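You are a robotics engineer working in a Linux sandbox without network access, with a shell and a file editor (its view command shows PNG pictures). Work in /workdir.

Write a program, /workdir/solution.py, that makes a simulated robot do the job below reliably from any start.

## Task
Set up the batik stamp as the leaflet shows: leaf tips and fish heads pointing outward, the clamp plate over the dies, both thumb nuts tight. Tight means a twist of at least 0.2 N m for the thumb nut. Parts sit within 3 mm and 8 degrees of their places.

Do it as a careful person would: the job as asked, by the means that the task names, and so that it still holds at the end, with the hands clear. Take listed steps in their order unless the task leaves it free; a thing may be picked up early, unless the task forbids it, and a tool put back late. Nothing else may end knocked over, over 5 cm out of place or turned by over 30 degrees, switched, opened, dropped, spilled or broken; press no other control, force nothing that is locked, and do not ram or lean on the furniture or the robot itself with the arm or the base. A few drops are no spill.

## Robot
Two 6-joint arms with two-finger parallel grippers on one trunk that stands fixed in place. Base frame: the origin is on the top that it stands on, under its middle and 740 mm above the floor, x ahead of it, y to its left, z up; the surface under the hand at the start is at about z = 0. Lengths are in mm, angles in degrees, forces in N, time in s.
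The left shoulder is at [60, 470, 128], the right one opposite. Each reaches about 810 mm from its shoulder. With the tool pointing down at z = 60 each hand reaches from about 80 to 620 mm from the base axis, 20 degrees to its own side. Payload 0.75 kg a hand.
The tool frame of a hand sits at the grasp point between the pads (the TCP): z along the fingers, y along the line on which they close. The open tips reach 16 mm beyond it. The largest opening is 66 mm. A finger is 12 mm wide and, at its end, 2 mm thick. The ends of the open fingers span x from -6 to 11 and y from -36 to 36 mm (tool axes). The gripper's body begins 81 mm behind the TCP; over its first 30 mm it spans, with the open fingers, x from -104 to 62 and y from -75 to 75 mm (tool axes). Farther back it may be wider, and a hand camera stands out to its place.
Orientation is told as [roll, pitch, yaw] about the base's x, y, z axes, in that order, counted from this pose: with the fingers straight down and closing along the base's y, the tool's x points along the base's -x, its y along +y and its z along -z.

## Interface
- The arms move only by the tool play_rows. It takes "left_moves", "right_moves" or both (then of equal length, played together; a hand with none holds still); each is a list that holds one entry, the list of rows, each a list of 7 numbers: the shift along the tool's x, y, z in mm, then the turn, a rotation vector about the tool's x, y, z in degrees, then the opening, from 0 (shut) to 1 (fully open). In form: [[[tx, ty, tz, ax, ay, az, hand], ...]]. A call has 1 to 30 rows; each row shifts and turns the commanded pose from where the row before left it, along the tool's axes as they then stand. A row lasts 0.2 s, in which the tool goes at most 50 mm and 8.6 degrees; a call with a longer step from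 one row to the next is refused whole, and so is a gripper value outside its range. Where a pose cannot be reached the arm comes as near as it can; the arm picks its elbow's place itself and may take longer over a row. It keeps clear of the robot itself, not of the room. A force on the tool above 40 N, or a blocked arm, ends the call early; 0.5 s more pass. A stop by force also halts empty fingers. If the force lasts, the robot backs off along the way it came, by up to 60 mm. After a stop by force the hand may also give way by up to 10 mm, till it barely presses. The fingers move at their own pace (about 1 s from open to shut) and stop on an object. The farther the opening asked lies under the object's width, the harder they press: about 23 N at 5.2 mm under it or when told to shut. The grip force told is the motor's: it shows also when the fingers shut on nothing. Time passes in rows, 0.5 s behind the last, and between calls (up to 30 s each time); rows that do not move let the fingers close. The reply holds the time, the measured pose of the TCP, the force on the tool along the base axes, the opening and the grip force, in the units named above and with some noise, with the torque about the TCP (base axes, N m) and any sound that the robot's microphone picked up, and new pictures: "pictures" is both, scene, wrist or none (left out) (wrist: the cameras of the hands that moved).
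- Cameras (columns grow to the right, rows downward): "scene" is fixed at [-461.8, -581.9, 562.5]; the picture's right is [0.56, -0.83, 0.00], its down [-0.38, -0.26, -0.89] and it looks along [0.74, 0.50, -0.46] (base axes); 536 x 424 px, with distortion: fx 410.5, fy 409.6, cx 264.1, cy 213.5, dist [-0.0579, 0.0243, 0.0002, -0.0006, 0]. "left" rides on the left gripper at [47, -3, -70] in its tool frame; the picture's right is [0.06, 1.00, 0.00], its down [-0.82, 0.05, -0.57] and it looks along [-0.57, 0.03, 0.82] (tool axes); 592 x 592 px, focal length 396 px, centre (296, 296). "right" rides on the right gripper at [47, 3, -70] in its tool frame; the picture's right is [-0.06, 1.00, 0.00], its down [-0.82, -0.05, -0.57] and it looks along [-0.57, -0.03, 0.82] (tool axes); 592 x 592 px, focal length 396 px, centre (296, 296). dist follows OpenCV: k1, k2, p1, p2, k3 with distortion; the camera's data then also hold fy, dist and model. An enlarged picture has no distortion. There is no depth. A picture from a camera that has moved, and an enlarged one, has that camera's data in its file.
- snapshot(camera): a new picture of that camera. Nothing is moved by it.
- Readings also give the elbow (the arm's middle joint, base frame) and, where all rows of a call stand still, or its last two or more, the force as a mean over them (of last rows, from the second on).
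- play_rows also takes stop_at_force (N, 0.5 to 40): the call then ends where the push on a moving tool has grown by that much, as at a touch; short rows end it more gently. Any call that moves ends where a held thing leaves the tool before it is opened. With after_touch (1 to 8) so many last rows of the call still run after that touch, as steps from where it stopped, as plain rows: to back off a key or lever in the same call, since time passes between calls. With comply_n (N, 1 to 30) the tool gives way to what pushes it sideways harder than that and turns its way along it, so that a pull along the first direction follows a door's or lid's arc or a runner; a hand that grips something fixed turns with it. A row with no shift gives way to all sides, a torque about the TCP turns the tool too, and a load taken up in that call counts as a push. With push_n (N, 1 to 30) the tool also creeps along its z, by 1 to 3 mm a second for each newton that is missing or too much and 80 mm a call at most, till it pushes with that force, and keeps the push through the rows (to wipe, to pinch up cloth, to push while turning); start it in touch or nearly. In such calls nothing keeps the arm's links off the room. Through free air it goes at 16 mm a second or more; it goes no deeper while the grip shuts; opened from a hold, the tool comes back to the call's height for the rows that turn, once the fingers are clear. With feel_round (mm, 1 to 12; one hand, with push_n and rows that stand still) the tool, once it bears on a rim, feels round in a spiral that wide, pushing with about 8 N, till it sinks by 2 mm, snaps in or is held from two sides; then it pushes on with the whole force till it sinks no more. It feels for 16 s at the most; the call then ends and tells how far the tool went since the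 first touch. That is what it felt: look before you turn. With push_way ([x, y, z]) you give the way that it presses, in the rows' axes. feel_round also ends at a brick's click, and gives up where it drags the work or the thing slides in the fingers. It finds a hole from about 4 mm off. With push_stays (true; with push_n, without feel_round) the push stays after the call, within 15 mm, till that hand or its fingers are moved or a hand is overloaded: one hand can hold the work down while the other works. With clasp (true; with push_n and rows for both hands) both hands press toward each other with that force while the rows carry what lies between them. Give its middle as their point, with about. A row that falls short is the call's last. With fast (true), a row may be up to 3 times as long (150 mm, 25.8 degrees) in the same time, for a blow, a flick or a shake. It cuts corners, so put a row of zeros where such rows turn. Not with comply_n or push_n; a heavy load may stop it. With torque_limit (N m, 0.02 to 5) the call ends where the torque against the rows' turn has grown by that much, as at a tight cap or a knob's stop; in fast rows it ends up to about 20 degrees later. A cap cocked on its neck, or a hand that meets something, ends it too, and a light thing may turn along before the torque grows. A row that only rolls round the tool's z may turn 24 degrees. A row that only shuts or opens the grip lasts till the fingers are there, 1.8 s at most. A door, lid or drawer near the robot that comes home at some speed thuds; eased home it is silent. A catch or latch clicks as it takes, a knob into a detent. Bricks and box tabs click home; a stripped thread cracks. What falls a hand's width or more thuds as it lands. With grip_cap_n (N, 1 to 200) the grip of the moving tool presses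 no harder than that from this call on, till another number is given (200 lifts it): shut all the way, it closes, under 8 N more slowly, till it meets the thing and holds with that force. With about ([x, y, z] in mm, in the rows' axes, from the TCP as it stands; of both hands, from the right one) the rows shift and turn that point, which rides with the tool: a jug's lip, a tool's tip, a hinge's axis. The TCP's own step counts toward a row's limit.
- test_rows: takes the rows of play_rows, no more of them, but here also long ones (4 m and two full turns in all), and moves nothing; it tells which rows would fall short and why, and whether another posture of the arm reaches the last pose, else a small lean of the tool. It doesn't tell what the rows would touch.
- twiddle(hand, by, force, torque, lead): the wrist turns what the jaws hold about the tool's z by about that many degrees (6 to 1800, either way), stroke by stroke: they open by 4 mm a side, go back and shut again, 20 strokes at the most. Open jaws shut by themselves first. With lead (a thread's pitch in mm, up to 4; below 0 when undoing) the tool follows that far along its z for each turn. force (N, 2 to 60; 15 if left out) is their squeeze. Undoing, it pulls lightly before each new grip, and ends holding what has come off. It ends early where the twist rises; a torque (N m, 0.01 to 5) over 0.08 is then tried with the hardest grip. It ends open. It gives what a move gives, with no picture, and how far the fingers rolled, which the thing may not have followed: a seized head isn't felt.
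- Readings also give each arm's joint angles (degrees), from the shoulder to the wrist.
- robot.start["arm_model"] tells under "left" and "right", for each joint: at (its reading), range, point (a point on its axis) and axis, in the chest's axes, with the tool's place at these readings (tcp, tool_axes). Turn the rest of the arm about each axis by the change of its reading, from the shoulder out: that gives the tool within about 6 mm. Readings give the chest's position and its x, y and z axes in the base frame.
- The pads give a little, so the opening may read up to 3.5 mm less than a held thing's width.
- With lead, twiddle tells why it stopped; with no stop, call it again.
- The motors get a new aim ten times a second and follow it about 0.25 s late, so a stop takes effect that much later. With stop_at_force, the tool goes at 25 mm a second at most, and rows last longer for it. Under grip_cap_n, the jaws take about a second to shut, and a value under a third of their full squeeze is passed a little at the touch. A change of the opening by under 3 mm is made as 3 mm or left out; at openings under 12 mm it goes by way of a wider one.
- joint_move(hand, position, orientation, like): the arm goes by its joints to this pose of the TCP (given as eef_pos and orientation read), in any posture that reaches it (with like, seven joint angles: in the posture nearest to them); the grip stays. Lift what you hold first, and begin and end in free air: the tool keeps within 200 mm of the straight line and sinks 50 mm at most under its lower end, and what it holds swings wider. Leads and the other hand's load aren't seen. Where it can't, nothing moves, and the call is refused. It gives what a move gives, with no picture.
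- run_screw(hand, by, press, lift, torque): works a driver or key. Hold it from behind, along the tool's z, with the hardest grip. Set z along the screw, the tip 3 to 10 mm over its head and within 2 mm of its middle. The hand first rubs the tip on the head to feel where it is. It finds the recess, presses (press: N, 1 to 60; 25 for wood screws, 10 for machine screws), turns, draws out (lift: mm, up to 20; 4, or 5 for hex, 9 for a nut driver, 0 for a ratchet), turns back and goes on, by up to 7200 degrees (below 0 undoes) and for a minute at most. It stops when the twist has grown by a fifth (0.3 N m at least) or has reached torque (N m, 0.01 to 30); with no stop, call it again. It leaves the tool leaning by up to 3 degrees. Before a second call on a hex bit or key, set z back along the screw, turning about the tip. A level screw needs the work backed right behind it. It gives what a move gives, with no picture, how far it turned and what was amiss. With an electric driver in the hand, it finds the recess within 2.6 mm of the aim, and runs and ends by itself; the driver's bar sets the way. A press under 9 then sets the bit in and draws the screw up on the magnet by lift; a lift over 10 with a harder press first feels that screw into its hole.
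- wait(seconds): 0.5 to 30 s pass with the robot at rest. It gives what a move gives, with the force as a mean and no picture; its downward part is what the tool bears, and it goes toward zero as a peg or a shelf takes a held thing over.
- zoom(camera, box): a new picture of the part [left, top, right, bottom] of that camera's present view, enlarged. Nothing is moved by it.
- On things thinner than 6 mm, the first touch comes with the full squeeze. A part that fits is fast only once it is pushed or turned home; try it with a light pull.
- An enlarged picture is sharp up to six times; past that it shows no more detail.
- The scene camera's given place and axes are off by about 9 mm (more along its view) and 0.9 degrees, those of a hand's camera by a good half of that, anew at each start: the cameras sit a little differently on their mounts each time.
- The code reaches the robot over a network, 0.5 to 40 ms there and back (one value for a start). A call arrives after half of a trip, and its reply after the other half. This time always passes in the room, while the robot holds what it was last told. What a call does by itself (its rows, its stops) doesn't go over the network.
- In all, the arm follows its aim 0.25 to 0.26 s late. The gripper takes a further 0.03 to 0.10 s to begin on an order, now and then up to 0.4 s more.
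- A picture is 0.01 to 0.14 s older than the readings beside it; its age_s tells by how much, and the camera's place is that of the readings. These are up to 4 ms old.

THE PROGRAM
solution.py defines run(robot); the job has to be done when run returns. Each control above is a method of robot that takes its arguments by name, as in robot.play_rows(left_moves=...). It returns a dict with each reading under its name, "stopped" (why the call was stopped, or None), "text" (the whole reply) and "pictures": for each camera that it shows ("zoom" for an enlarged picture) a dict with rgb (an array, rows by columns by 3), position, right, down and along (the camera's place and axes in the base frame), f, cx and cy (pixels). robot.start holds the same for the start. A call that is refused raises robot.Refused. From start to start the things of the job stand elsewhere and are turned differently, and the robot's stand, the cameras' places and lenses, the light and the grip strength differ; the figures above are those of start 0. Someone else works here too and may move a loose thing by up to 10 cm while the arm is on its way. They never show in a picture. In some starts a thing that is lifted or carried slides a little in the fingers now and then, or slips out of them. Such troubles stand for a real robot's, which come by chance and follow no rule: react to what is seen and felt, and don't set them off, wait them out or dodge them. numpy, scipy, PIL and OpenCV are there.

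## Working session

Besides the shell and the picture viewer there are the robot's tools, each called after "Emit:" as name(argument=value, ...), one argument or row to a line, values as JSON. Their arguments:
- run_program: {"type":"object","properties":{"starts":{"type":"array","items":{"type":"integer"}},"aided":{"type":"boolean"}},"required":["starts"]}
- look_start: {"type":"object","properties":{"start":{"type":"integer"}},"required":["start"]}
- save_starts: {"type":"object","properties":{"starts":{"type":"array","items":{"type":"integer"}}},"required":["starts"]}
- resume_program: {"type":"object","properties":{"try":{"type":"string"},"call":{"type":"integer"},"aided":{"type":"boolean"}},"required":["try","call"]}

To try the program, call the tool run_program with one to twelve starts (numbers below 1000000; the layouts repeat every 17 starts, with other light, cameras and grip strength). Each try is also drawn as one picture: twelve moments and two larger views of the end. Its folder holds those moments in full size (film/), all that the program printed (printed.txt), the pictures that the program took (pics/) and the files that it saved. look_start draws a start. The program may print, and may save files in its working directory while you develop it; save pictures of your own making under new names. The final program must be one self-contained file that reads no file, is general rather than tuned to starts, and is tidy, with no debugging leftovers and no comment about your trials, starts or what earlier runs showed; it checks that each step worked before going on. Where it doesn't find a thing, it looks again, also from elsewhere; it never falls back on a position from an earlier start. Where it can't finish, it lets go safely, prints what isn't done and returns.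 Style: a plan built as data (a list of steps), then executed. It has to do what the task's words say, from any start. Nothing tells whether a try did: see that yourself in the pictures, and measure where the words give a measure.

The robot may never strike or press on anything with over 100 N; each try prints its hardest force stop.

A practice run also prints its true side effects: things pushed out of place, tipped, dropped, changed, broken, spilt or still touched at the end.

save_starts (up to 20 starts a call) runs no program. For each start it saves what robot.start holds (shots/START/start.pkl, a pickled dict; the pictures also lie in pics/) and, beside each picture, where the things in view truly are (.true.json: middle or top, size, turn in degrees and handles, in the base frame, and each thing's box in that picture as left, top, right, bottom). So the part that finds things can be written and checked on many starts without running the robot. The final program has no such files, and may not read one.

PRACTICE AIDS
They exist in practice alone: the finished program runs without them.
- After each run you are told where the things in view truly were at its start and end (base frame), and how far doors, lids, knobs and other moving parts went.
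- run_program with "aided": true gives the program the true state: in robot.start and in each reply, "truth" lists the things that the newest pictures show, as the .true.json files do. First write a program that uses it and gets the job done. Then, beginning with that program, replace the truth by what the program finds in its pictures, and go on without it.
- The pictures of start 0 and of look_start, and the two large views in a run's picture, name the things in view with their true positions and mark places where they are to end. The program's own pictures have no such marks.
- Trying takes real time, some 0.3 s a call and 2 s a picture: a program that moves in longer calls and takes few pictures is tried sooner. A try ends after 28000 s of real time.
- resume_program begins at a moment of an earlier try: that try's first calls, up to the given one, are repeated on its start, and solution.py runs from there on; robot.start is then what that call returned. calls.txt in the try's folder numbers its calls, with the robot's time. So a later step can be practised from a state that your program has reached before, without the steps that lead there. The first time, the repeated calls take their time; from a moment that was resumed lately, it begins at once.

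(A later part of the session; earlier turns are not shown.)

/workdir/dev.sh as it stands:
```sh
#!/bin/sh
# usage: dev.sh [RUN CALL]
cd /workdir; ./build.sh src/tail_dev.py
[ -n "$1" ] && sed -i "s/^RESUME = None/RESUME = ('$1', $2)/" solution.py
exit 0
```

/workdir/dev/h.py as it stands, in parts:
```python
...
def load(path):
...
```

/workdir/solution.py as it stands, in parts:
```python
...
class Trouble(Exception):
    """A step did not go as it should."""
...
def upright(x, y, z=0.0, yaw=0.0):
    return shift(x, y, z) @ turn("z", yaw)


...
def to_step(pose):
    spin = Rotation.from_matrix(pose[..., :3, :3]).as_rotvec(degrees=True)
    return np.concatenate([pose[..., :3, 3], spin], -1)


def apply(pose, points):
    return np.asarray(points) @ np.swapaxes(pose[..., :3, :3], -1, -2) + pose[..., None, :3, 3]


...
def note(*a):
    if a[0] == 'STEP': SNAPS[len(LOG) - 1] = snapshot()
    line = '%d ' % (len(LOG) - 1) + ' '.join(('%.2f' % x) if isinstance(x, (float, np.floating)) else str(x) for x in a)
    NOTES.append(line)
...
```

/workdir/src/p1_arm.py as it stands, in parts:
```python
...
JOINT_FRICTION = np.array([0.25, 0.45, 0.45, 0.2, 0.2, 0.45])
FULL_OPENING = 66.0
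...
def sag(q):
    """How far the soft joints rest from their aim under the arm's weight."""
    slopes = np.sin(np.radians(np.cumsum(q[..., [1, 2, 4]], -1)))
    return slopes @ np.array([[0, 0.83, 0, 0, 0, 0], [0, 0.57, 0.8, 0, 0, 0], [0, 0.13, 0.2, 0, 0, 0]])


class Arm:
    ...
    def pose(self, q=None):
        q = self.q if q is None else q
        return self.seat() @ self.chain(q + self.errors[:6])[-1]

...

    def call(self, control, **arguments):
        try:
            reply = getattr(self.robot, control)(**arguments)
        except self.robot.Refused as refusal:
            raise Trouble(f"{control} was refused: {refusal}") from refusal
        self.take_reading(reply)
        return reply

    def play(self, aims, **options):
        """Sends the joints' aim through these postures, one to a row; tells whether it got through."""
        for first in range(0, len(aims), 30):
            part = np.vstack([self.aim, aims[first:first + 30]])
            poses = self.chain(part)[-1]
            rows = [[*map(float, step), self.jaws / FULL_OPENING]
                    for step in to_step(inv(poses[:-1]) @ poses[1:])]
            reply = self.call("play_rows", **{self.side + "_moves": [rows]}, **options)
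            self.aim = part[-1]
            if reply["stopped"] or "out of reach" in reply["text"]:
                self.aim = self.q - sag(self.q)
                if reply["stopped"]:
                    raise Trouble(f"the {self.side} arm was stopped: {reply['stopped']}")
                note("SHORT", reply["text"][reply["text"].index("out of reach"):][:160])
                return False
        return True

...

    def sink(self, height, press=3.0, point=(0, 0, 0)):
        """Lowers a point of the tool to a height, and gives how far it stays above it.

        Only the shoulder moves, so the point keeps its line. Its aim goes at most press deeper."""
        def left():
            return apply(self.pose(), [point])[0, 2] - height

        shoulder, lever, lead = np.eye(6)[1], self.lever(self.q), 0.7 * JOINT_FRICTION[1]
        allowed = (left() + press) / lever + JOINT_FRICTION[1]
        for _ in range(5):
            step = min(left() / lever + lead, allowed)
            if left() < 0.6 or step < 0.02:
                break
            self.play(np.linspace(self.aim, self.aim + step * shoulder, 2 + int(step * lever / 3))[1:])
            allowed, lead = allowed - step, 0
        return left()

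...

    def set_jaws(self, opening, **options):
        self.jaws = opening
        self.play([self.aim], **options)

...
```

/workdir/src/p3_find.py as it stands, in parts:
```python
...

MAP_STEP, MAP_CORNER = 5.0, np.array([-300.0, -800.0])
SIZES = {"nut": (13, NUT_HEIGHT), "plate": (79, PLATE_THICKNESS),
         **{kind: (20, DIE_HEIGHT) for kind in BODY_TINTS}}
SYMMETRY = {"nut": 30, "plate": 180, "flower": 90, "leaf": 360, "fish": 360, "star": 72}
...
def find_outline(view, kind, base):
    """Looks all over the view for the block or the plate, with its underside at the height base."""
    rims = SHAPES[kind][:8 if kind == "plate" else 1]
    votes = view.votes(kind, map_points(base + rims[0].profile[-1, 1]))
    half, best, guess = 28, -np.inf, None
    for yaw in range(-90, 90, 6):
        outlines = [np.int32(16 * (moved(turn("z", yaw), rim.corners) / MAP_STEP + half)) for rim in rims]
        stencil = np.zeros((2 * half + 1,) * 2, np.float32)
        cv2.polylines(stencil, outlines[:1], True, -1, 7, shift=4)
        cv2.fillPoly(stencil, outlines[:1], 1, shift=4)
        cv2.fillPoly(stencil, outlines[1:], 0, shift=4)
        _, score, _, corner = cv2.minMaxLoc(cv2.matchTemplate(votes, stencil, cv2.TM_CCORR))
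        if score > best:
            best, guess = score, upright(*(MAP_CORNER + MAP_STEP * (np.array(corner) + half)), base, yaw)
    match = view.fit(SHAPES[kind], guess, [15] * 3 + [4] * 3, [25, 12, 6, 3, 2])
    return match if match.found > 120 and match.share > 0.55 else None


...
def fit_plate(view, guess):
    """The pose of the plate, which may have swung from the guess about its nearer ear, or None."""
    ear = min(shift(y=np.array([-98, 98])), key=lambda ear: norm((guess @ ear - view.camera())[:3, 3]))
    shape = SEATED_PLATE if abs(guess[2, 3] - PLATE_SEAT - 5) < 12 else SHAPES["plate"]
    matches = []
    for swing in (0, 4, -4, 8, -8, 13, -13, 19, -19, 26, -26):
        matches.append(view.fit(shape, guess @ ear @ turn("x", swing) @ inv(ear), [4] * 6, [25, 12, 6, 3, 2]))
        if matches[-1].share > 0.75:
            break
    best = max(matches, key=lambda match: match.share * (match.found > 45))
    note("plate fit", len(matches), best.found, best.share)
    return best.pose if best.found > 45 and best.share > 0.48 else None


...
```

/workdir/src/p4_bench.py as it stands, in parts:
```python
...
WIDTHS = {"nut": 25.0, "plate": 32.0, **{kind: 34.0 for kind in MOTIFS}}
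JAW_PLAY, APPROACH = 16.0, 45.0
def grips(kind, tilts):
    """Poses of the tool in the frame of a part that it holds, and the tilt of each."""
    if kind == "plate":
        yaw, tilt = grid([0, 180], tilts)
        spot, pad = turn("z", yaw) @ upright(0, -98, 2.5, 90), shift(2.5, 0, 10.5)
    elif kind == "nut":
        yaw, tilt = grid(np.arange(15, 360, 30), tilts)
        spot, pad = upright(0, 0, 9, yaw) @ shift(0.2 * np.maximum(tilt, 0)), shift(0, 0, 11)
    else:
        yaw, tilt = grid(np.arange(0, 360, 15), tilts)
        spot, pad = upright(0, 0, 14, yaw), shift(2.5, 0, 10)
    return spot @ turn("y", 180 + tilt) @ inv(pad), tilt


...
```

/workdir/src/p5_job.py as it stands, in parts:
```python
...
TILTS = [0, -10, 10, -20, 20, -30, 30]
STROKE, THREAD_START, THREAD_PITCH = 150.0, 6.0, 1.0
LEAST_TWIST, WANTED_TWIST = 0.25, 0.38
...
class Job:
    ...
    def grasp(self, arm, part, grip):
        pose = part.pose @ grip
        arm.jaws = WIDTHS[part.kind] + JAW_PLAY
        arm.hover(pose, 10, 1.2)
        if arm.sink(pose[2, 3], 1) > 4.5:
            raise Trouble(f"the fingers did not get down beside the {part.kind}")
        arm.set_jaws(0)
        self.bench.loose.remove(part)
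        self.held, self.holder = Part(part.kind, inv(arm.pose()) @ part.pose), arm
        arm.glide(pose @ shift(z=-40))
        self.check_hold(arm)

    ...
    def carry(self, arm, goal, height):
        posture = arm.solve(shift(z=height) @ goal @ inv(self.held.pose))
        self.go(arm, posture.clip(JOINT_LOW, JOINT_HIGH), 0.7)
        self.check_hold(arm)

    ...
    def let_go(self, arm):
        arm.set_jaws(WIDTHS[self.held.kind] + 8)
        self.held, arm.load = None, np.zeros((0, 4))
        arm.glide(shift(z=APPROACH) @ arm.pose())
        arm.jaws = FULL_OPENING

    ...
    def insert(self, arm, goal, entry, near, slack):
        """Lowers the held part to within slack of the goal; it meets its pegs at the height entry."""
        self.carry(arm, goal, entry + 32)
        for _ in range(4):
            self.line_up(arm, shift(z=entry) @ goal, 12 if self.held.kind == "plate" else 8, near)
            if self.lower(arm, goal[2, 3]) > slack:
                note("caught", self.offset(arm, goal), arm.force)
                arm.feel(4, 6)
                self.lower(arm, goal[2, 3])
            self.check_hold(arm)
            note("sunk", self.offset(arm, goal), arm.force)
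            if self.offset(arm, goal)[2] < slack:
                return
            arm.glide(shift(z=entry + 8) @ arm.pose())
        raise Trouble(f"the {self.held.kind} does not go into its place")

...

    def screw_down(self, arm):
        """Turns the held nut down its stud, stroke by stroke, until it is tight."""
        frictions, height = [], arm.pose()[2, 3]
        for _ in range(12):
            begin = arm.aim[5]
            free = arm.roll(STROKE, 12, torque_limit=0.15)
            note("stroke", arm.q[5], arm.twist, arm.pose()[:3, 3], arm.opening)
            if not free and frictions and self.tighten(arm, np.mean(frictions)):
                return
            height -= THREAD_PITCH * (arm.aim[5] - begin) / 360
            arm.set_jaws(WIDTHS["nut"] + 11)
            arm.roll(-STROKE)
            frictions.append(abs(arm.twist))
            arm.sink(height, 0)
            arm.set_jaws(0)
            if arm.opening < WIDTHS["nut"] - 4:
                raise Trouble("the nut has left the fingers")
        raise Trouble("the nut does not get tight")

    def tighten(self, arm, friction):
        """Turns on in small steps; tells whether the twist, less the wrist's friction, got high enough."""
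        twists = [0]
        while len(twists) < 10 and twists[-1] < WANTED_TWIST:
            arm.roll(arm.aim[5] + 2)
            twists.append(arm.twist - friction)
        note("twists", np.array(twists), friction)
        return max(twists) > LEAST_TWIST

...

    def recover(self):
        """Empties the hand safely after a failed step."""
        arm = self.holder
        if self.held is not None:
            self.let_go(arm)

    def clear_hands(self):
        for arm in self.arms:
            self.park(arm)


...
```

```bash
cd /workdir/dev && python tr.py 026_start27 322 342; python tr.py 026_start23 222 230; python - <<'E'
import pickle
L=pickle.load(open('/workdir/runs/026_start27/log.pkl','rb'))
for i in (329,331,333,335,337,339,340,341):
    print(i,L[i][1].keys(),L[i][2]['text'][:600].replace('\n',' | '))
E
```

```text
322 play_ r 11 t673 [276.1   1.1 112.3] [66.7 45.2 50.5 -3.9 82.7 51.6] o 24.3 F [1.  3.1 0.8]   
323 play_ r 11 t676 [275.1   0.1 110.2] [66.7 45.1 51.  -3.7 82.6 51.6] o 24.3 F [-0.5 -0.8 -2.4]   
324 play_ r 11 t679 [275.1   0.4 111.9] [66.7 45.1 50.7 -3.7 82.9 51.7] o 24.3 F [-2.7 -4.  -2.3]   
325 play_ r 11 t682 [276.1   0.9 112. ] [66.7 45.1 50.7 -3.8 82.6 51.8] o 24.3 F [ 1.9  3.9 -0.4]   
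326 play_ r 1 t682 [276.1   0.8 112. ] [66.7 45.1 50.7 -3.8 82.6 51.8] o 24.3 F [1.6 4.4 0.3] P  
327 play_ r 5 t684 [276.    1.2 106.7] [66.7 45.7 50.8 -3.7 82.4 51.7] o 24.3 F [-1.  -1.9  2.8]   
328 play_ r 2 t685 [275.7   1.3 105.4] [66.7 45.9 50.6 -3.6 82.5 51.7] o 24.3 F [-1.8 -4.1  4.7]   
329 play_ r 1 t702 [275.2   0.8 100. ] [66.9 46.5 50.5 -4.  82.8 52. ] o 24.1 F [-3.  -6.1 11.1]   
330 play_ r 1 t703 [275.2   0.9 100. ] [66.8 46.5 50.6 -3.9 82.7 52. ] o 24.1 F [-2.9 -5.8 10.2] P  
331 play_ r 9 t706 [274.8   0.1  99.5] [ 66.9  46.5  50.6  -3.9  83.  149. ] o 24.1 F [-2.2 -1.9 12.9]   
332 play_ r 1 t707 [276.2   2.7  93.6] [ 66.8  47.1  50.8  -3.9  81.8 149.6] o 36.1 F [-1.  -0.5  2.3]   
333 play_ r 14 t710 [275.8   1.7  91.2] [  66.8   47.4   50.7   -3.8   82.2 -149.4] o 36.4 F [-3.5 -5.   2.4]   
334 play_ r 1 t712 [275.8   1.8  91.3] [  66.8   47.4   50.7   -3.8   82.1 -150. ] o 24.1 F [-1.4 -1.   3.5]   
335 play_ r 26 t722 [274.1   2.7  91.2] [ 67.   47.4  50.7  -3.8  82.1 149.2] o 24.1 F [-2.2 -5.4 -1. ]   
336 play_ r 1 t723 [275.9   2.3  91.2] [ 66.8  47.3  50.8  -3.9  81.9 149.6] o 36.1 F [-2.  -3.  -0.1]   
337 play_ r 14 t726 [275.9   1.8  91.2] [  66.8   47.5   50.5   -3.9   82.4 -149.6] o 34.9 F [1.7 3.9 6.5]   
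338 play_ r 1 t727 [276.2   2.   91.3] [  66.8   47.5   50.5   -3.8   82.2 -149.9] o 24.1 F [-1.1 -1.2  3.1]   
339 play_ r 26 t738 [274.7   2.5  91. ] [ 66.9  47.4  50.8  -3.9  82.  149.1] o 24.1 F [-1.  -0.9  3. ]   
340 play_ r 1 t738 [276.9   1.6  91.2] [ 66.7  47.3  50.9  -4.   81.8 149.5] o 36.1 F [-0.6 -3.8  0.7]   
341 play_ r 14 t741 [246.7   1.6  92.9] [69.1 46.9 51.2 -2.2 84.9 16.2] o 34.0 F [-1.5 -2.9 -0.4]  stopped in row 8 (right hand): the force on the tool passed its limit at 40 N (the readings are from after the stop); the commanded pose is now the measured one 
222 play_ r 4 t419 [277.1 -93.7 114.3] [ 59.4  27.5  79.    1.1  72.6 -31.1] o 31.0 F [3.  4.9 2. ]   
223 play_ r 11 t422 [274.7 -94.1 109.7] [ 59.7  27.5  79.9   0.9  71.8 -30.9] o 31.0 F [ 0.2  1.  -0.4]   
224 play_ r 11 t424 [275.7 -94.5 110.7] [ 59.5  27.5  79.7   1.   72.  -31. ] o 31.0 F [-2.8 -3.6 -1. ]   
225 play_ r 1 t425 [275.7 -94.5 110.8] [ 59.5  27.5  79.7   1.   72.  -31. ] o 31.0 F [-2.9 -3.  -1.1] P  
226 play_ r 11 t428 [276.  -93.3  97.8] [ 59.6  29.5  79.3   0.9  72.1 -31.1] o 31.0 F [-3.2 -5.3 16.2]   
227 play_ r 2 t429 [276.  -93.3  97.7] [ 59.6  29.5  79.3   0.9  72.1 -31.1] o 31.0 F [ -4.9 -10.   19.3]   
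228 play_ r 1 t432 [275.  -94.9  82.1] [ 59.6  31.4  79.6   0.8  71.8 -31. ] o 31.0 F [-0.6 -1.6  0.2]  stopped in row 1 (right hand): it sank and bears again, or is held from two sides; the commanded pose is now the measured one 
229 play_ r 1 t433 [275.  -94.9  82.1] [ 59.6  31.4  79.6   0.8  71.8 -31. ] o 31.0 F [-0.5 -0.3 -0.3] P  
329 dict_keys(['right_moves', 'push_n', 'feel_round']) clock: 702.0 | left_eef_pos: [279.6, 423.4, 291.1] | left_orientation: [2.9, -1.5, 2.4] | left_ft_force: [-1.1, -0.2, -0.6] | left_mean force: [-0.05, 0.01, 0.01] | left_ft_torque: [0.0, 0.0, 0.02] | left_opening: 65.8 | left_gripper_force: 0.1 | left_joint angles: [14.8, -24.5, 0.0, 102.0, -3.2, 102.0, 16.5] | left_elbow: [-8.0, 488.0, 426.0] | right_eef_pos: [277.0, 2.9, 102.3] | right_orientation: [-2.3, -3.2, 15.4] | right_ft_force: [-3.0, -6.1, 11.1] | right_mean force: [-0.95, -1.71, 8.33] | right_ft_torque: [-0.1, 0.08, -0.03] | right_opening: 24.1 | right_gripper_force: 33.5 | right_joint angles: [66.8, 35.2, 0.0, 61.9
331 dict_keys(['right_moves', 'torque_limit']) clock: 706.2 | left_eef_pos: [279.6, 423.5, 291.1] | left_orientation: [2.9, -1.5, 2.4] | left_ft_force: [-0.7, -0.5, 0.5] | left_ft_torque: [0.06, 0.01, 0.02] | left_opening: 65.8 | left_gripper_force: 0.1 | left_joint angles: [14.8, -24.5, 0.0, 102.0, -3.2, 102.0, 16.5] | left_elbow: [-8.0, 488.0, 426.0] | right_eef_pos: [276.6, 2.2, 101.8] | right_orientation: [3.3, -2.1, -81.7] | right_ft_force: [-2.2, -1.9, 12.9] | right_ft_torque: [-0.33, 0.06, 0.13] | right_opening: 24.1 | right_gripper_force: 33.4 | right_joint angles: [66.8, 35.3, 0.0, 61.9, -3.9, 82.9, 148.9] | right_elbow: [147.1, -265.9, 339.0] | right joints allow
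333 dict_keys(['right_moves']) clock: 710.5 | left_eef_pos: [279.6, 423.4, 291.1] | left_orientation: [2.9, -1.5, 2.4] | left_ft_force: [-1.0, -0.9, 0.6] | left_ft_torque: [0.02, -0.02, -0.04] | left_opening: 65.8 | left_gripper_force: 0.1 | left_joint angles: [14.8, -24.5, 0.0, 102.0, -3.2, 102.0, 16.5] | left_elbow: [-8.0, 488.0, 426.0] | right_eef_pos: [277.5, 3.8, 93.5] | right_orientation: [3.4, 1.7, -143.2] | right_ft_force: [-3.5, -5.0, 2.4] | right_ft_torque: [-0.01, -0.11, -0.16] | right_opening: 36.4 | right_gripper_force: 1.2 | right_joint angles: [66.8, 36.1, 0.0, 62.1, -3.9, 82.1, -149.5] | right_elbow: [148.9, -262.9, 335.2] | right joints all
335 dict_keys(['right_moves', 'torque_limit']) clock: 722.1 | left_eef_pos: [279.6, 423.4, 291.1] | left_orientation: [2.9, -1.5, 2.4] | left_ft_force: [0.1, -0.6, 0.5] | left_ft_torque: [0.01, 0.04, -0.01] | left_opening: 65.8 | left_gripper_force: 0.0 | left_joint angles: [14.8, -24.5, 0.0, 102.0, -3.2, 102.0, 16.5] | left_elbow: [-8.0, 488.0, 426.0] | right_eef_pos: [275.8, 4.8, 93.5] | right_orientation: [3.1, -2.1, -81.7] | right_ft_force: [-2.2, -5.4, -1.0] | right_ft_torque: [-0.07, 0.34, 0.18] | right_opening: 24.1 | right_gripper_force: 32.2 | right_joint angles: [67.0, 36.1, 0.0, 62.1, -3.8, 82.0, 149.1] | right_elbow: [147.9, -262.9, 335.2] | right joints allow 
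337 dict_keys(['right_moves']) clock: 726.5 | left_eef_pos: [279.6, 423.4, 291.1] | left_orientation: [2.9, -1.5, 2.4] | left_ft_force: [-1.1, -0.4, -0.1] | left_ft_torque: [-0.01, 0.0, 0.01] | left_opening: 65.8 | left_gripper_force: 0.0 | left_joint angles: [14.8, -24.5, 0.0, 102.0, -3.2, 102.0, 16.5] | left_elbow: [-8.0, 488.0, 426.0] | right_eef_pos: [277.6, 3.9, 93.5] | right_orientation: [3.5, 1.6, -143.0] | right_ft_force: [1.7, 3.9, 6.5] | right_ft_torque: [-0.18, 0.08, -0.21] | right_opening: 34.9 | right_gripper_force: 0.4 | right_joint angles: [66.8, 36.2, 0.0, 61.9, -3.9, 82.2, -149.6] | right_elbow: [149.0, -262.9, 334.7] | right joints allow a
339 dict_keys(['right_moves', 'torque_limit']) clock: 737.5 | left_eef_pos: [279.6, 423.4, 291.1] | left_orientation: [2.9, -1.5, 2.4] | left_ft_force: [0.8, 0.0, 0.3] | left_ft_torque: [0.04, 0.01, 0.01] | left_opening: 65.8 | left_gripper_force: 0.0 | left_joint angles: [14.8, -24.5, 0.0, 102.0, -3.2, 102.0, 16.5] | left_elbow: [-8.0, 488.0, 426.0] | right_eef_pos: [276.4, 4.6, 93.3] | right_orientation: [3.2, -2.1, -81.7] | right_ft_force: [-1.0, -0.9, 3.0] | right_ft_torque: [-0.11, 0.31, 0.19] | right_opening: 24.1 | right_gripper_force: 32.8 | right_joint angles: [66.9, 36.1, 0.0, 62.2, -3.8, 81.9, 149.1] | right_elbow: [147.9, -263.0, 336.2] | right joints allow a t
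340 dict_keys(['right_moves']) clock: 738.5 | left_eef_pos: [279.6, 423.4, 291.1] | left_orientation: [2.9, -1.5, 2.4] | left_ft_force: [0.2, 0.1, -0.2] | left_mean force: [-0.31, -0.29, -0.11] | left_ft_torque: [-0.01, -0.03, 0.02] | left_opening: 65.8 | left_gripper_force: 0.2 | left_joint angles: [14.8, -24.5, 0.0, 102.0, -3.2, 102.0, 16.5] | left_elbow: [-8.0, 488.0, 426.0] | right_eef_pos: [278.5, 3.8, 93.5] | right_orientation: [3.4, -2.0, -82.2] | right_ft_force: [-0.6, -3.8, 0.7] | right_mean force: [-0.94, -2.25, 1.55] | right_ft_torque: [0.08, -0.07, 0.13] | right_opening: 36.1 | right_gripper_force: 0.0 | right_joint angles: [66.7, 36.1, 0.0, 62.
341 dict_keys(['right_moves']) clock: 740.6 | left_eef_pos: [279.6, 423.5, 291.1] | left_orientation: [2.9, -1.5, 2.4] | left_ft_force: [0.7, -0.3, -0.1] | left_ft_torque: [-0.01, -0.02, 0.0] | left_opening: 65.8 | left_gripper_force: 0.2 | left_joint angles: [14.8, -24.5, 0.0, 102.0, -3.2, 102.0, 16.5] | left_elbow: [-8.0, 488.0, 426.0] | right_eef_pos: [248.7, 3.5, 95.0] | right_orientation: [-2.9, 2.3, 53.1] | right_ft_force: [-1.5, -2.9, -0.4] | right_ft_torque: [-0.1, 0.18, 0.01] | right_opening: 34.0 | right_gripper_force: 0.0 | right_joint angles: [69.1, 35.6, 0.0, 62.6, -2.2, 84.9, 16.2] | right_elbow: [140.1, -261.0, 337.0] | right joints allow a t
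```

```bash
cd /workdir && python - <<'E'
import re
p='src/p1_arm.py';s=open(p).read()
a=s.index('    def sink(self');b=s.index('    def set_jaws')
s=s[:a]+'''    def level(self, height, press=3.0, point=(0, 0, 0)):
        """Brings a point of the tool to a height, and gives how far it stays above it.

        Only the shoulder moves, so the point keeps its line. Its aim goes at most press deeper."""
        def above():
            return apply(self.pose(), [point])[0, 2] - height

        way, lever, lead = np.sign(above()), self.lever(self.q), 0.7 * JOINT_FRICTION[1]
        allowed = (above() + press) / lever + JOINT_FRICTION[1] if way > 0 else 5
        for _ in range(5):
            step = min(way * above() / lever + lead, allowed)
            if way * above() < 0.6 or step < 0.02:
                break
            end = self.aim + way * step * np.eye(6)[1]
            self.play(np.linspace(self.aim, end, 2 + int(step * lever / 3))[1:])
            allowed, lead = allowed - step, lead * (way < 0) / 2
        return above()

    def roll(self, angle, row=22, **options):
        """Turns the wrist alone to this angle; tells whether it got there unstopped."""
        count = 1 + int(abs(angle - self.aim[5]) / row)
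        stopped = self.send([[0] * 5 + [(angle - self.aim[5]) / count]] * count, **options)["stopped"]
        self.aim = self.q - sag(self.q) if stopped else np.r_[self.aim[:5], angle]
        return not stopped

    def feel(self, width, push):
        """Feels round on a rim until the held part sinks in. Only a stop takes the push off again."""
        stopped = self.send([[0] * 6], push_n=push, feel_round=width)["stopped"]
        for _ in range(3):
            stopped = stopped or self.send([[0, 0, 3, 0, 0, 0]], stop_at_force=0.5)["stopped"]
        self.aim = self.q - sag(self.q)

'''+s[b:]
s=s.replace('''    def call(self, control, **arguments):
        try:
            reply = getattr(self.robot, control)(**arguments)
        except self.robot.Refused as refusal:
            raise Trouble(f"{control} was refused: {refusal}") from refusal
''','''    def send(self, steps, **options):
        rows = [[*map(float, step), float(self.jaws / FULL_OPENING)] for step in steps]
        try:
            reply = self.robot.play_rows(**{self.side + "_moves": [rows]}, **options)
        except self.robot.Refused as refusal:
            raise Trouble(f"a move of the {self.side} arm was refused: {refusal}") from refusal
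''')
s=s.replace('''            rows = [[*map(float, step), self.jaws / FULL_OPENING]
                    for step in to_step(inv(poses[:-1]) @ poses[1:])]
            reply = self.call("play_rows", **{self.side + "_moves": [rows]}, **options)
''','''            reply = self.send(to_step(inv(poses[:-1]) @ poses[1:]), **options)
''')
open(p,'w').write(s)

p='src/p3_find.py';s=open(p).read()
s=s.replace('share > 0.75','share > 0.55').replace('best.share > 0.48','best.share > 0.4').replace('np.array([-98, 98])','np.array([-EAR_GRIP, EAR_GRIP])')
s=s.replace('MAP_STEP, MAP_CORNER = 5.0, np.array([-300.0, -800.0])\n','MAP_STEP, MAP_CORNER = 5.0, np.array([-300.0, -800.0])\nEAR_GRIP = 91.0\n')
open(p,'w').write(s)
p='src/p4_bench.py';s=open(p).read()
s=s.replace('upright(0, -98, 2.5, 90)','upright(0, -EAR_GRIP, 2.5, 90)')
open(p,'w').write(s)

p='src/p5_job.py';s=open(p).read()
s=s.replace('arm.sink(','arm.level(')
s=s.replace('self.carry(arm, goal, entry + 32)','self.carry(arm, goal, entry + (50 if self.held.kind == "plate" else 32))')
a=s.index('    def screw_down');b=s.index('    def tighten')
s=s[:a]+'''    def screw_down(self, arm):
        """Turns the held nut down its stud, stroke by stroke, until it is tight."""
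        frictions = []
        for _ in range(12):
            free = arm.roll(STROKE, 12, torque_limit=0.15)
            note("stroke", arm.q[5], arm.twist, arm.pose()[:3, 3], arm.opening)
            if not free and frictions and self.tighten(arm, np.mean(frictions)):
                return
            arm.set_jaws(WIDTHS["nut"] + JAW_PLAY)
            self.keep_height(arm)
            if not arm.roll(-STROKE):
                raise Trouble("the open fingers caught on something")
            frictions.append(abs(arm.twist))
            self.keep_height(arm)
            arm.set_jaws(0)
            if arm.opening < WIDTHS["nut"] - 4:
                raise Trouble("the nut has left the fingers")
        raise Trouble("the nut does not get tight")

    def keep_height(self, arm):
        if abs(arm.pose()[2, 3] - SCREWING_HEIGHT) > 1.8:
            arm.level(SCREWING_HEIGHT, 1)

'''+s[b:]
s=s.replace('STROKE, THREAD_START, THREAD_PITCH = 150.0, 6.0, 1.0','STROKE, THREAD_START, SCREWING_HEIGHT = 150.0, 6.0, 97.0')
a=s.index('    def recover');b=s.index('    def clear_hands')
s=s[:a]+'''    def recover(self):
        """Empties the hand safely after a failed step."""
        arm = self.holder
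        if self.held is not None:
            self.let_go(arm)

'''+s[b:]
open(p,'w').write(s)
E
./dev.sh && grep -n "sink\|\.call(" solution.py
```

```text
235:        """How far the tool sinks for a degree of the shoulder."""
239:        """Comes to rest where the shoulder alone, sinking by height, leads to the pose."""
272:        """Feels round on a rim until the held part sinks in. Only a stop takes the push off again."""
```

Emit:
run_program(
  starts=[22,23,27,28,30,34,35,36],
  aided=true,
)

```text
start 22: the program ran to its end; ended at 638 s after 319 calls; force stops 0; side effects: none; picture: runs/027_start22/film.png
truly, at the start (base frame, mm): flower die middle [344.0, 89.0, 14.0], turned -100.0 degrees; leaf die middle [206.0, 399.0, 14.0], turned -86.0 degrees; fish die middle [328.0, 313.0, 14.0], turned 83.0 degrees; leaf die middle [55.0, 158.0, 14.0], turned -98.0 degrees; fish die middle [104.0, 240.0, 14.0], turned -79.0 degrees; leaf die middle [440.0, 335.0, 14.0], turned -99.0 degrees; fish die middle [346.0, 168.0, 14.0], turned 103.0 degrees; clamp plate middle [284.0, -276.0, 15.0], turned -89.0 degrees; thumb nut middle [36.0, -92.0, 7.0], turned 93.0 degrees; thumb nut middle [320.0, -22.0, 7.0], turned 89.0 degrees; star die middle [200.0, 336.0, 14.0], turned -80.0 degrees; plate rest middle [284.0, -276.0, 6.0], turned -89.0 degrees; star die middle [202.0, 194.0, 14.0], turned -50.0 degrees
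truly, at the end (base frame, mm): flower die middle [175.0, 0.0, 80.0], turned -90.0 degrees; leaf die middle [227.0, 0.0, 80.0], turned -90.0 degrees; fish die middle [123.0, 1.0, 80.0], turned 89.0 degrees; leaf die middle [150.0, 46.0, 80.0], turned 29.0 degrees; fish die middle [201.0, 45.0, 79.0], turned -30.0 degrees; leaf die middle [149.0, -45.0, 80.0], turned 149.0 degrees; fish die middle [200.0, -45.0, 80.0], turned -151.0 degrees; clamp plate middle [175.0, 0.0, 73.0], turned -90.0 degrees; thumb nut middle [176.0, 100.0, 82.0], turned 65.0 degrees; thumb nut middle [320.0, -22.0, 7.0], turned 89.0 degrees; stamp block middle [175.0, 0.0, 45.0], turned -91.0 degrees; star die middle [202.0, 194.0, 14.0], turned -50.0 degrees; star die middle [200.0, 336.0, 14.0], turned -80.0 degrees; plate rest middle [284.0, -276.0, 6.0], turned -89.0 degrees; leaflet middle [511.0, 14.0, 133.0], turned -93.0 degrees
<run_path>.Trouble: the nut does not sit in its place
calls 320 cpu 26

start 23: the program ran to its end; ended at 811 s after 395 calls; force stops 0; side effects: none; picture: runs/027_start23/film.png
truly, at the start (base frame, mm): flower die middle [152.0, 177.0, 14.0], turned 53.0 degrees; leaf die middle [214.0, 317.0, 14.0], turned -168.0 degrees; fish die middle [430.0, 60.0, 14.0], turned 6.0 degrees; leaf die middle [218.0, 200.0, 14.0], turned -87.0 degrees; fish die middle [413.0, 390.0, 14.0], turned 6.0 degrees; leaf die middle [443.0, 249.0, 14.0], turned 53.0 degrees; fish die middle [40.0, 194.0, 14.0], turned 37.0 degrees; clamp plate middle [321.0, -324.0, 15.0], turned -93.0 degrees; thumb nut middle [184.0, -346.0, 7.0], turned 178.0 degrees; thumb nut middle [405.0, -113.0, 7.0], turned -59.0 degrees; stamp block middle [275.0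, 0.0, 45.0], turned -90.0 degrees; star die middle [302.0, 194.0, 14.0], turned -50.0 degrees; star die middle [300.0, 336.0, 14.0], turned -80.0 degrees; leaflet middle [635.0, -52.0, 133.0], turned -85.0 degrees; plate rest middle [321.0, -324.0, 6.0], turned -93.0 degrees
truly, at the end (base frame, mm): flower die middle [275.0, 0.0, 79.0], turned 89.0 degrees; leaf die middle [250.0, 46.0, 79.0], turned 29.0 degrees; fish die middle [300.0, -45.0, 79.0], turned -151.0 degrees; leaf die middle [248.0, -45.0, 79.0], turned 150.0 degrees; fish die middle [223.0, 1.0, 79.0], turned 89.0 degrees; leaf die middle [327.0, 0.0, 79.0], turned -91.0 degrees; fish die middle [302.0, 45.0, 79.0], turned -31.0 degrees; clamp plate middle [275.0, 0.0, 72.0], turned -91.0 degrees; thumb nut middle [274.0, -100.0, 82.0], turned 150.0 degrees; thumb nut middle [276.0, 100.0, 82.0], turned -87.0 degrees; stamp block middle [275.0, 0.0, 45.0], turned -91.0 degrees; star die middle [300.0, 336.0, 14.0], turned -80.0 degrees; plate rest middle [321.0, -324.0, 6.0], turned -93.0 degrees; leaflet middle [635.0, -52.0, 133.0], turned -85.0 degrees
<run_path>.Trouble: the nut does not sit in its place
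calls 396 cpu 33

start 27: the program ran to its end; ended at 800 s after 395 calls; force stops 0; side effects: none; picture: runs/027_start27/film.png
truly, at the start (base frame, mm): flower die middle [374.0, 331.0, 14.0], turned -47.0 degrees; leaf die middle [85.0, 300.0, 14.0], turned 102.0 degrees; fish die middle [191.0, 157.0, 14.0], turned 18.0 degrees; leaf die middle [408.0, -136.0, 14.0], turned -103.0 degrees; fish die middle [468.0, -46.0, 14.0], turned 131.0 degrees; leaf die middle [459.0, 150.0, 14.0], turned -94.0 degrees; fish die middle [125.0, -64.0, 14.0], turned -9.0 degrees; clamp plate middle [370.0, -404.0, 15.0], turned -81.0 degrees; thumb nut middle [171.0, -394.0, 7.0], turned -120.0 degrees; thumb nut middle [233.0, -278.0, 7.0], turned 113.0 degrees; stamp block middle [275.0, -100.0, 45.0], turned -90.0 degrees; star die middle [302.0, 94.0, 14.0], turned -50.0 degrees; star die middle [300.0, 236.0, 14.0], turned -80.0 degrees; plate rest middle [370.0, -404.0, 6.0], turned -81.0 degrees; leaflet middle [636.0, -118.0, 133.0], turned -94.0 degrees
truly, at the end (base frame, mm): flower die middle [275.0, -101.0, 79.0], turned -1.0 degrees; leaf die middle [249.0, -55.0, 79.0], turned 29.0 degrees; fish die middle [301.0, -56.0, 79.0], turned -31.0 degrees; leaf die middle [327.0, -101.0, 79.0], turned -90.0 degrees; fish die middle [223.0, -100.0, 79.0], turned 90.0 degrees; leaf die middle [249.0, -145.0, 79.0], turned 150.0 degrees; fish die middle [301.0, -146.0, 79.0], turned -150.0 degrees; clamp plate middle [275.0, -101.0, 72.0], turned -91.0 degrees; thumb nut middle [274.0, -200.0, 82.0], turned -149.0 degrees; thumb nut middle [276.0, 0.0, 82.0], turned 93.0 degrees; plate rest middle [370.0, -404.0, 6.0], turned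 -81.0 degrees; stamp block middle [275.0, -100.0, 45.0], turned -90.0 degrees; star die middle [302.0, 94.0, 14.0], turned -50.0 degrees
calls 396 cpu 31

start 28: the program ran to its end; ended at 837 s after 427 calls; force stops 0; side effects: none; picture: runs/027_start28/film.png
truly, at the start (base frame, mm): flower die middle [393.0, -110.0, 14.0], turned 111.0 degrees; leaf die middle [345.0, 271.0, 14.0], turned 51.0 degrees; fish die middle [90.0, -97.0, 14.0], turned -57.0 degrees; leaf die middle [99.0, 269.0, 14.0], turned 58.0 degrees; fish die middle [152.0, 147.0, 14.0], turned 79.0 degrees; leaf die middle [347.0, 150.0, 14.0], turned -13.0 degrees; fish die middle [179.0, 285.0, 14.0], turned 45.0 degrees; clamp plate middle [297.0, -387.0, 15.0], turned -107.0 degrees; thumb nut middle [133.0, -215.0, 7.0], turned -131.0 degrees; thumb nut middle [59.0, -349.0, 7.0], turned 31.0 degrees; stamp block middle [225.0, -50.0, 45.0], turned -90.0 degrees; star die middle [252.0, 144.0, 14.0], turned -50.0 degrees; leaflet middle [548.0, -50.0, 133.0], turned -91.0 degrees; star die middle [250.0, 286.0, 14.0], turned -80.0 degrees; plate rest middle [297.0, -387.0, 6.0], turned -107.0 degrees
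truly, at the end (base frame, mm): flower die middle [225.0, -50.0, 79.0], turned 90.0 degrees; leaf die middle [199.0, -5.0, 79.0], turned 30.0 degrees; fish die middle [251.0, -96.0, 79.0], turned -151.0 degrees; leaf die middle [277.0, -51.0, 79.0], turned -91.0 degrees; fish die middle [173.0, -50.0, 79.0], turned 89.0 degrees; leaf die middle [198.0, -95.0, 79.0], turned 150.0 degrees; fish die middle [251.0, -6.0, 79.0], turned -31.0 degrees; clamp plate middle [225.0, -51.0, 72.0], turned 89.0 degrees; thumb nut middle [226.0, 50.0, 82.0], turned -147.0 degrees; thumb nut middle [224.0, -150.0, 82.0], turned 3.0 degrees; plate rest middle [297.0, -387.0, 6.0], turned -107.0 degrees; star die middle [250.0, 286.0, 14.0], turned -80.0 degrees; star die middle [252.0, 144.0, 14.0], turned -50.0 degrees; stamp block middle [225.0, -50.0, 45.0], turned -91.0 degrees
calls 428 cpu 33

start 30: the program ran to its end; ended at 788 s after 383 calls; force stops 0; side effects: none; picture: runs/027_start30/film.png
truly, at the start (base frame, mm): flower die middle [324.0, 225.0, 14.0], turned 22.0 degrees; leaf die middle [326.0, 130.0, 14.0], turned 52.0 degrees; fish die middle [312.0, 436.0, 14.0], turned -118.0 degrees; leaf die middle [-75.0, 316.0, 14.0], turned -177.0 degrees; fish die middle [235.0, 405.0, 14.0], turned 108.0 degrees; leaf die middle [69.0, 199.0, 14.0], turned 35.0 degrees; fish die middle [328.0, -19.0, 14.0], turned 166.0 degrees; clamp plate middle [271.0, -272.0, 15.0], turned -80.0 degrees; thumb nut middle [16.0, -238.0, 7.0], turned 25.0 degrees; star die middle [200.0, 336.0, 14.0], turned -80.0 degrees; plate rest middle [271.0, -272.0, 6.0], turned -80.0 degrees
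truly, at the end (base frame, mm): flower die middle [175.0, 0.0, 79.0], turned -1.0 degrees; leaf die middle [148.0, -44.0, 79.0], turned 149.0 degrees; fish die middle [202.0, 45.0, 79.0], turned -30.0 degrees; leaf die middle [227.0, 0.0, 79.0], turned -91.0 degrees; fish die middle [123.0, 1.0, 79.0], turned 89.0 degrees; leaf die middle [150.0, 46.0, 79.0], turned 30.0 degrees; fish die middle [201.0, -45.0, 79.0], turned -150.0 degrees; clamp plate middle [175.0, 0.0, 72.0], turned -91.0 degrees; thumb nut middle [176.0, 100.0, 82.0], turned 1.0 degrees; thumb nut middle [174.0, -100.0, 82.0], turned 32.0 degrees; star die middle [200.0, 336.0, 14.0], turned -80.0 degrees; plate rest middle [271.0, -272.0, 6.0], turned -80.0 degrees; star die middle [202.0, 194.0, 14.0], turned -50.0 degrees
calls 384 cpu 30

start 34: the program ran to its end; ended at 258 s after 127 calls; force stops 0; side effects: batik stamp leaf is still touched; picture: runs/027_start34/film.png
truly, at the start (base frame, mm): flower die middle [445.0, 299.0, 14.0], turned -154.0 degrees; leaf die middle [387.0, 192.0, 14.0], turned 120.0 degrees; fish die middle [440.0, 60.0, 14.0], turned -34.0 degrees; leaf die middle [452.0, 154.0, 14.0], turned -83.0 degrees; fish die middle [349.0, 317.0, 14.0], turned 16.0 degrees; leaf die middle [445.0, -81.0, 14.0], turned 37.0 degrees; fish die middle [236.0, 221.0, 14.0], turned 2.0 degrees; clamp plate middle [364.0, -380.0, 15.0], turned -66.0 degrees; thumb nut middle [113.0, -223.0, 7.0], turned 29.0 degrees; thumb nut middle [84.0, -327.0, 7.0], turned 64.0 degrees; stamp block middle [275.0, -100.0, 45.0], turned -90.0 degrees; star die middle [302.0, 94.0, 14.0], turned -50.0 degrees; star die middle [300.0, 236.0, 14.0], turned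 -80.0 degrees; leaflet middle [631.0, -57.0, 133.0], turned -99.0 degrees; plate rest middle [364.0, -380.0, 6.0], turned -66.0 degrees
truly, at the end (base frame, mm): flower die middle [275.0, -101.0, 80.0], turned -179.0 degrees; leaf die middle [248.0, -56.0, 80.0], turned 30.0 degrees; fish die middle [440.0, 60.0, 14.0], turned -34.0 degrees; leaf die middle [247.0, -152.0, 87.0], turned 154.0 degrees; fish die middle [349.0, 317.0, 14.0], turned 16.0 degrees; leaf die middle [445.0, -81.0, 14.0], turned 37.0 degrees; fish die middle [236.0, 221.0, 14.0], turned 2.0 degrees; clamp plate middle [364.0, -380.0, 15.0], turned -66.0 degrees; thumb nut middle [113.0, -223.0, 7.0], turned 29.0 degrees; stamp block middle [275.0, -100.0, 45.0], turned -90.0 degrees; star die middle [302.0, 94.0, 14.0], turned -50.0 degrees; plate rest middle [364.0, -380.0, 6.0], turned -66.0 degrees; leaflet middle [631.0, -57.0, 133.0], turned -99.0 degrees; star die middle [300.0, 236.0, 14.0], turned -80.0 degrees
<run_path>.Trouble: the leaf is not seen in the fingers
calls 128 cpu 21

start 35: the program ran to its end; ended at 882 s after 442 calls; force stops 0; side effects: none; picture: runs/027_start35/film.png
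truly, at the start (base frame, mm): flower die middle [374.0, -6.0, 14.0], turned 123.0 degrees; leaf die middle [344.0, 116.0, 14.0], turned -19.0 degrees; fish die middle [398.0, -109.0, 14.0], turned -71.0 degrees; leaf die middle [296.0, 216.0, 14.0], turned 64.0 degrees; fish die middle [116.0, 189.0, 14.0], turned 2.0 degrees; leaf die middle [402.0, 236.0, 14.0], turned -113.0 degrees; fish die middle [113.0, 277.0, 14.0], turned 130.0 degrees; clamp plate middle [326.0, -313.0, 15.0], turned -77.0 degrees; thumb nut middle [41.0, -191.0, 7.0], turned -148.0 degrees; thumb nut middle [61.0, -330.0, 7.0], turned 73.0 degrees; stamp block middle [225.0, -50.0, 45.0], turned -90.0 degrees; star die middle [250.0, 286.0, 14.0], turned -80.0 degrees; star die middle [252.0, 144.0, 14.0], turned -50.0 degrees; leaflet middle [583.0, -83.0, 133.0], turned -98.0 degrees; plate rest middle [326.0, -313.0, 6.0], turned -77.0 degrees
truly, at the end (base frame, mm): flower die middle [225.0, -51.0, 79.0], turned 180.0 degrees; leaf die middle [199.0, -95.0, 79.0], turned 150.0 degrees; fish die middle [251.0, -96.0, 79.0], turned -150.0 degrees; leaf die middle [277.0, -51.0, 79.0], turned -91.0 degrees; fish die middle [251.0, -6.0, 79.0], turned -30.0 degrees; leaf die middle [199.0, -6.0, 79.0], turned 30.0 degrees; fish die middle [173.0, -50.0, 79.0], turned 90.0 degrees; clamp plate middle [225.0, -51.0, 72.0], turned -90.0 degrees; thumb nut middle [225.0, 49.0, 82.0], turned -176.0 degrees; thumb nut middle [225.0, -151.0, 82.0], turned 62.0 degrees; stamp block middle [225.0, -51.0, 45.0], turned -90.0 degrees; star die middle [252.0, 144.0, 14.0], turned -50.0 degrees; star die middle [250.0, 286.0, 14.0], turned -80.0 degrees; leaflet middle [583.0, -83.0, 133.0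], turned -98.0 degrees; plate rest middle [326.0, -313.0, 6.0], turned -77.0 degrees
<run_path>.Trouble: the nut does not sit in its place
calls 443 cpu 29

start 36: the program ran to its end; ended at 790 s after 380 calls; force stops 0; side effects: none; picture: runs/027_start36/film.png
truly, at the start (base frame, mm): flower die middle [54.0, 324.0, 14.0], turned 56.0 degrees; leaf die middle [443.0, 101.0, 14.0], turned -102.0 degrees; fish die middle [414.0, 266.0, 14.0], turned 85.0 degrees; leaf die middle [221.0, 243.0, 14.0], turned 134.0 degrees; fish die middle [424.0, 30.0, 14.0], turned -127.0 degrees; leaf die middle [387.0, 189.0, 14.0], turned 134.0 degrees; fish die middle [81.0, 119.0, 14.0], turned 154.0 degrees; clamp plate middle [391.0, -300.0, 15.0], turned -86.0 degrees; thumb nut middle [263.0, -255.0, 7.0], turned 139.0 degrees; thumb nut middle [108.0, -107.0, 7.0], turned -132.0 degrees; star die middle [300.0, 336.0, 14.0], turned -80.0 degrees; plate rest middle [391.0, -300.0, 6.0], turned -86.0 degrees; leaflet middle [639.0, 98.0, 133.0], turned -83.0 degrees; stamp block middle [275.0, 0.0, 45.0], turned -90.0 degrees
truly, at the end (base frame, mm): flower die middle [275.0, 0.0, 79.0], turned 179.0 degrees; leaf die middle [249.0, -44.0, 79.0], turned 149.0 degrees; fish die middle [223.0, 1.0, 79.0], turned 89.0 degrees; leaf die middle [250.0, 46.0, 79.0], turned 30.0 degrees; fish die middle [302.0, 45.0, 79.0], turned -30.0 degrees; leaf die middle [327.0, 0.0, 79.0], turned -91.0 degrees; fish die middle [301.0, -45.0, 79.0], turned -151.0 degrees; clamp plate middle [275.0, 0.0, 72.0], turned -91.0 degrees; thumb nut middle [274.0, -100.0, 82.0], turned 122.0 degrees; thumb nut middle [276.0, 100.0, 82.0], turned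 -147.0 degrees; star die middle [300.0, 336.0, 14.0], turned -80.0 degrees; plate rest middle [391.0, -300.0, 6.0], turned -87.0 degrees
calls 381 cpu 25
```

```bash
cd /workdir; for r in 22 23 35; do echo == $r; grep -v "^  \|Traceback" runs/027_start$r/notes.txt | tail -14 | cut -c1-170; done; echo == 34; grep -v "^  \|Traceback" runs/027_start34/notes.txt | tail -12 | cut -c1-200; grep -h "twists\|confirm nut" runs/027_start{27,28,30,36}/notes.txt
```

```text
== 22
268 sunk [-0.59 -0.43 -0.01  0.29  0.07  0.45] [0.2 3.6 1.8]
269 stroke 149.02 0.06 [175.71 100.23  99.86] 24.20
277 stroke 149.56 0.11 [175.81 100.46  98.83] 24.20
285 stroke 149.80 0.04 [175.63 100.85  94.94] 24.20
293 stroke 149.66 0.10 [175.91 100.65  98.55] 24.20
299 stroke 149.50 0.13 [175.64 101.25  97.65] 24.20
303 stroke 149.68 0.10 [175.73 101.06  96.94] 24.20
307 stroke 149.72 0.11 [175.83 101.05  96.45] 24.20
311 STOP play_rows stopped in row 24 (left hand): the torque grew by the amount asked; the commanded pose is now the measured one
311 stroke 109.73 -0.28 [175.22 100.85  96.14] 24.20
316 twists [0.   0.23 0.22 0.32 0.35 0.4 ] 0.06
319 confirm nut [0.86 0.38 0.11 0.33 0.4  5.71]
<run_path>.Trouble: the nut does not sit in its place

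== 23
352 sunk [ 0.42 -0.01  0.21  0.05  0.2  -0.  ] [-3.1  5.5  5. ]
353 stroke 149.63 0.10 [275.7   99.47 101.09] 24.10
360 stroke 149.49 0.13 [275.    99.84  97.81] 24.10
366 stroke 149.43 0.07 [275.41  99.46  98.3 ] 24.10
370 stroke 149.29 0.11 [275.6   99.66  97.79] 24.10
374 stroke 149.59 0.09 [275.3   99.95  97.4 ] 24.10
378 stroke 149.54 0.11 [275.3   99.65  97.11] 24.10
382 stroke 149.42 0.09 [275.31  99.45  96.51] 24.10
386 STOP play_rows stopped in row 17 (left hand): the torque grew by the amount asked; the commanded pose is now the measured one
386 stroke 34.75 -0.34 [274.78 101.14  96.52] 24.10
392 twists [0.   0.28 0.32 0.32 0.32 0.29 0.44] 0.07
395 confirm nut [ 1.25  0.53  0.58 -0.02  0.01  4.16]
<run_path>.Trouble: the nut does not sit in its place

== 35
370 sunk [ 0.11  0.57  0.14 -0.49  0.04 -0.15] [-1.4 -4.5 -2.1]
371 stroke 149.59 0.15 [231.28  49.05  98.93] 24.10
382 stroke 149.54 0.08 [230.57  49.27  99.57] 24.10
391 stroke 149.31 0.10 [230.93  49.51  93.71] 24.10
400 stroke 149.27 0.17 [231.39  48.75  99.23] 24.10
411 stroke 149.46 0.13 [231.8   47.95  97.6 ] 24.10
419 stroke 149.20 0.17 [231.46  48.77  94.87] 24.10
427 stroke 149.42 0.12 [230.15  49.57  98.87] 24.10
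434 STOP play_rows stopped in row 26 (right hand): the torque grew by the amount asked; the commanded pose is now the measured one
434 stroke 134.15 -0.34 [230.35  49.18  94.97] 24.10
439 twists [0.   0.24 0.31 0.32 0.36 0.39] 0.10
442 confirm nut [ 0.12 -0.71 -0.22  0.27 -0.    4.12]
<run_path>.Trouble: the nut does not sit in its place

== 34
103 hold leaf 32.70 [-0.4  -0.02  0.16 -0.01  0.29  0.06] [ 4.27  0.36 25.36]
103 sunk [ 0.42  0.44  0.87 -0.09 -0.57 -0.04] [-1.1  3.7  2.1]
106 confirm leaf [ 0.16  0.28 -0.09  0.12  0.25  0.11]
106 STEP leaf die
115 hold leaf 32.70 [ 0.85 -1.41  0.41 -0.04 -0.06  0.36] [-3.56  1.24 20.55]
118 hold leaf 32.70 [ 0.29  1.86 -0.09 -0.16  0.36  0.07] [-2.95 -0.48 21.01]
120 hover 0.13
121 hold leaf 32.70 [ 0.08 -0.19 -0.51 -0.24 -0.09  0.06] [-3.18 -0.28 21.47]
123 caught [ 0.26  0.11  8.98 -0.11 -0.18  0.18] [-0.3  2.7  5.1]
124 STOP play_rows stopped in row 1 (left hand): it sank and bears again, or is held from two sides; the commanded pose is now the measured one
<run_path>.Trouble: the leaf is not seen in the fingers

314 twists [0.   0.26 0.17 0.42] 0.07
317 confirm nut [-0.72  0.22  0.57  0.45 -0.45  1.19]
391 twists [0.   0.26 0.3  0.33 0.35 0.36 0.38] 0.10
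394 confirm nut [ 0.98 -0.17  0.22  0.22  0.19  2.66]
331 twists [0.   0.19 0.33 0.21 0.29 0.35 0.34 0.37 0.44] 0.07
334 confirm nut [-0.74  0.35  0.12 -0.36  0.21  2.49]
423 twists [0.   0.27 0.33 0.31 0.31 0.37 0.42] 0.07
426 confirm nut [ 0.91 -0.16  0.07  0.14 -0.44  2.46]
297 twists [0.   0.28 0.41] 0.07
300 confirm nut [-0.3  -0.25 -0.58  0.24  0.08  2.2 ]
379 twists [0.   0.21 0.31 0.32 0.35 0.35 0.32 0.4 ] 0.10
382 confirm nut [ 0.99  0.35  0.38  0.32 -0.16  1.06]
304 twists [0.   0.29 0.32 0.36 0.36 0.43] 0.07
307 confirm nut [-0.88 -0.37  0.27  0.02 -0.48  3.01]
376 twists [0.   0.3  0.27 0.34 0.28 0.35 0.41] 0.09
379 confirm nut [ 1.17  0.46  0.31  0.03 -0.51  3.9 ]
```

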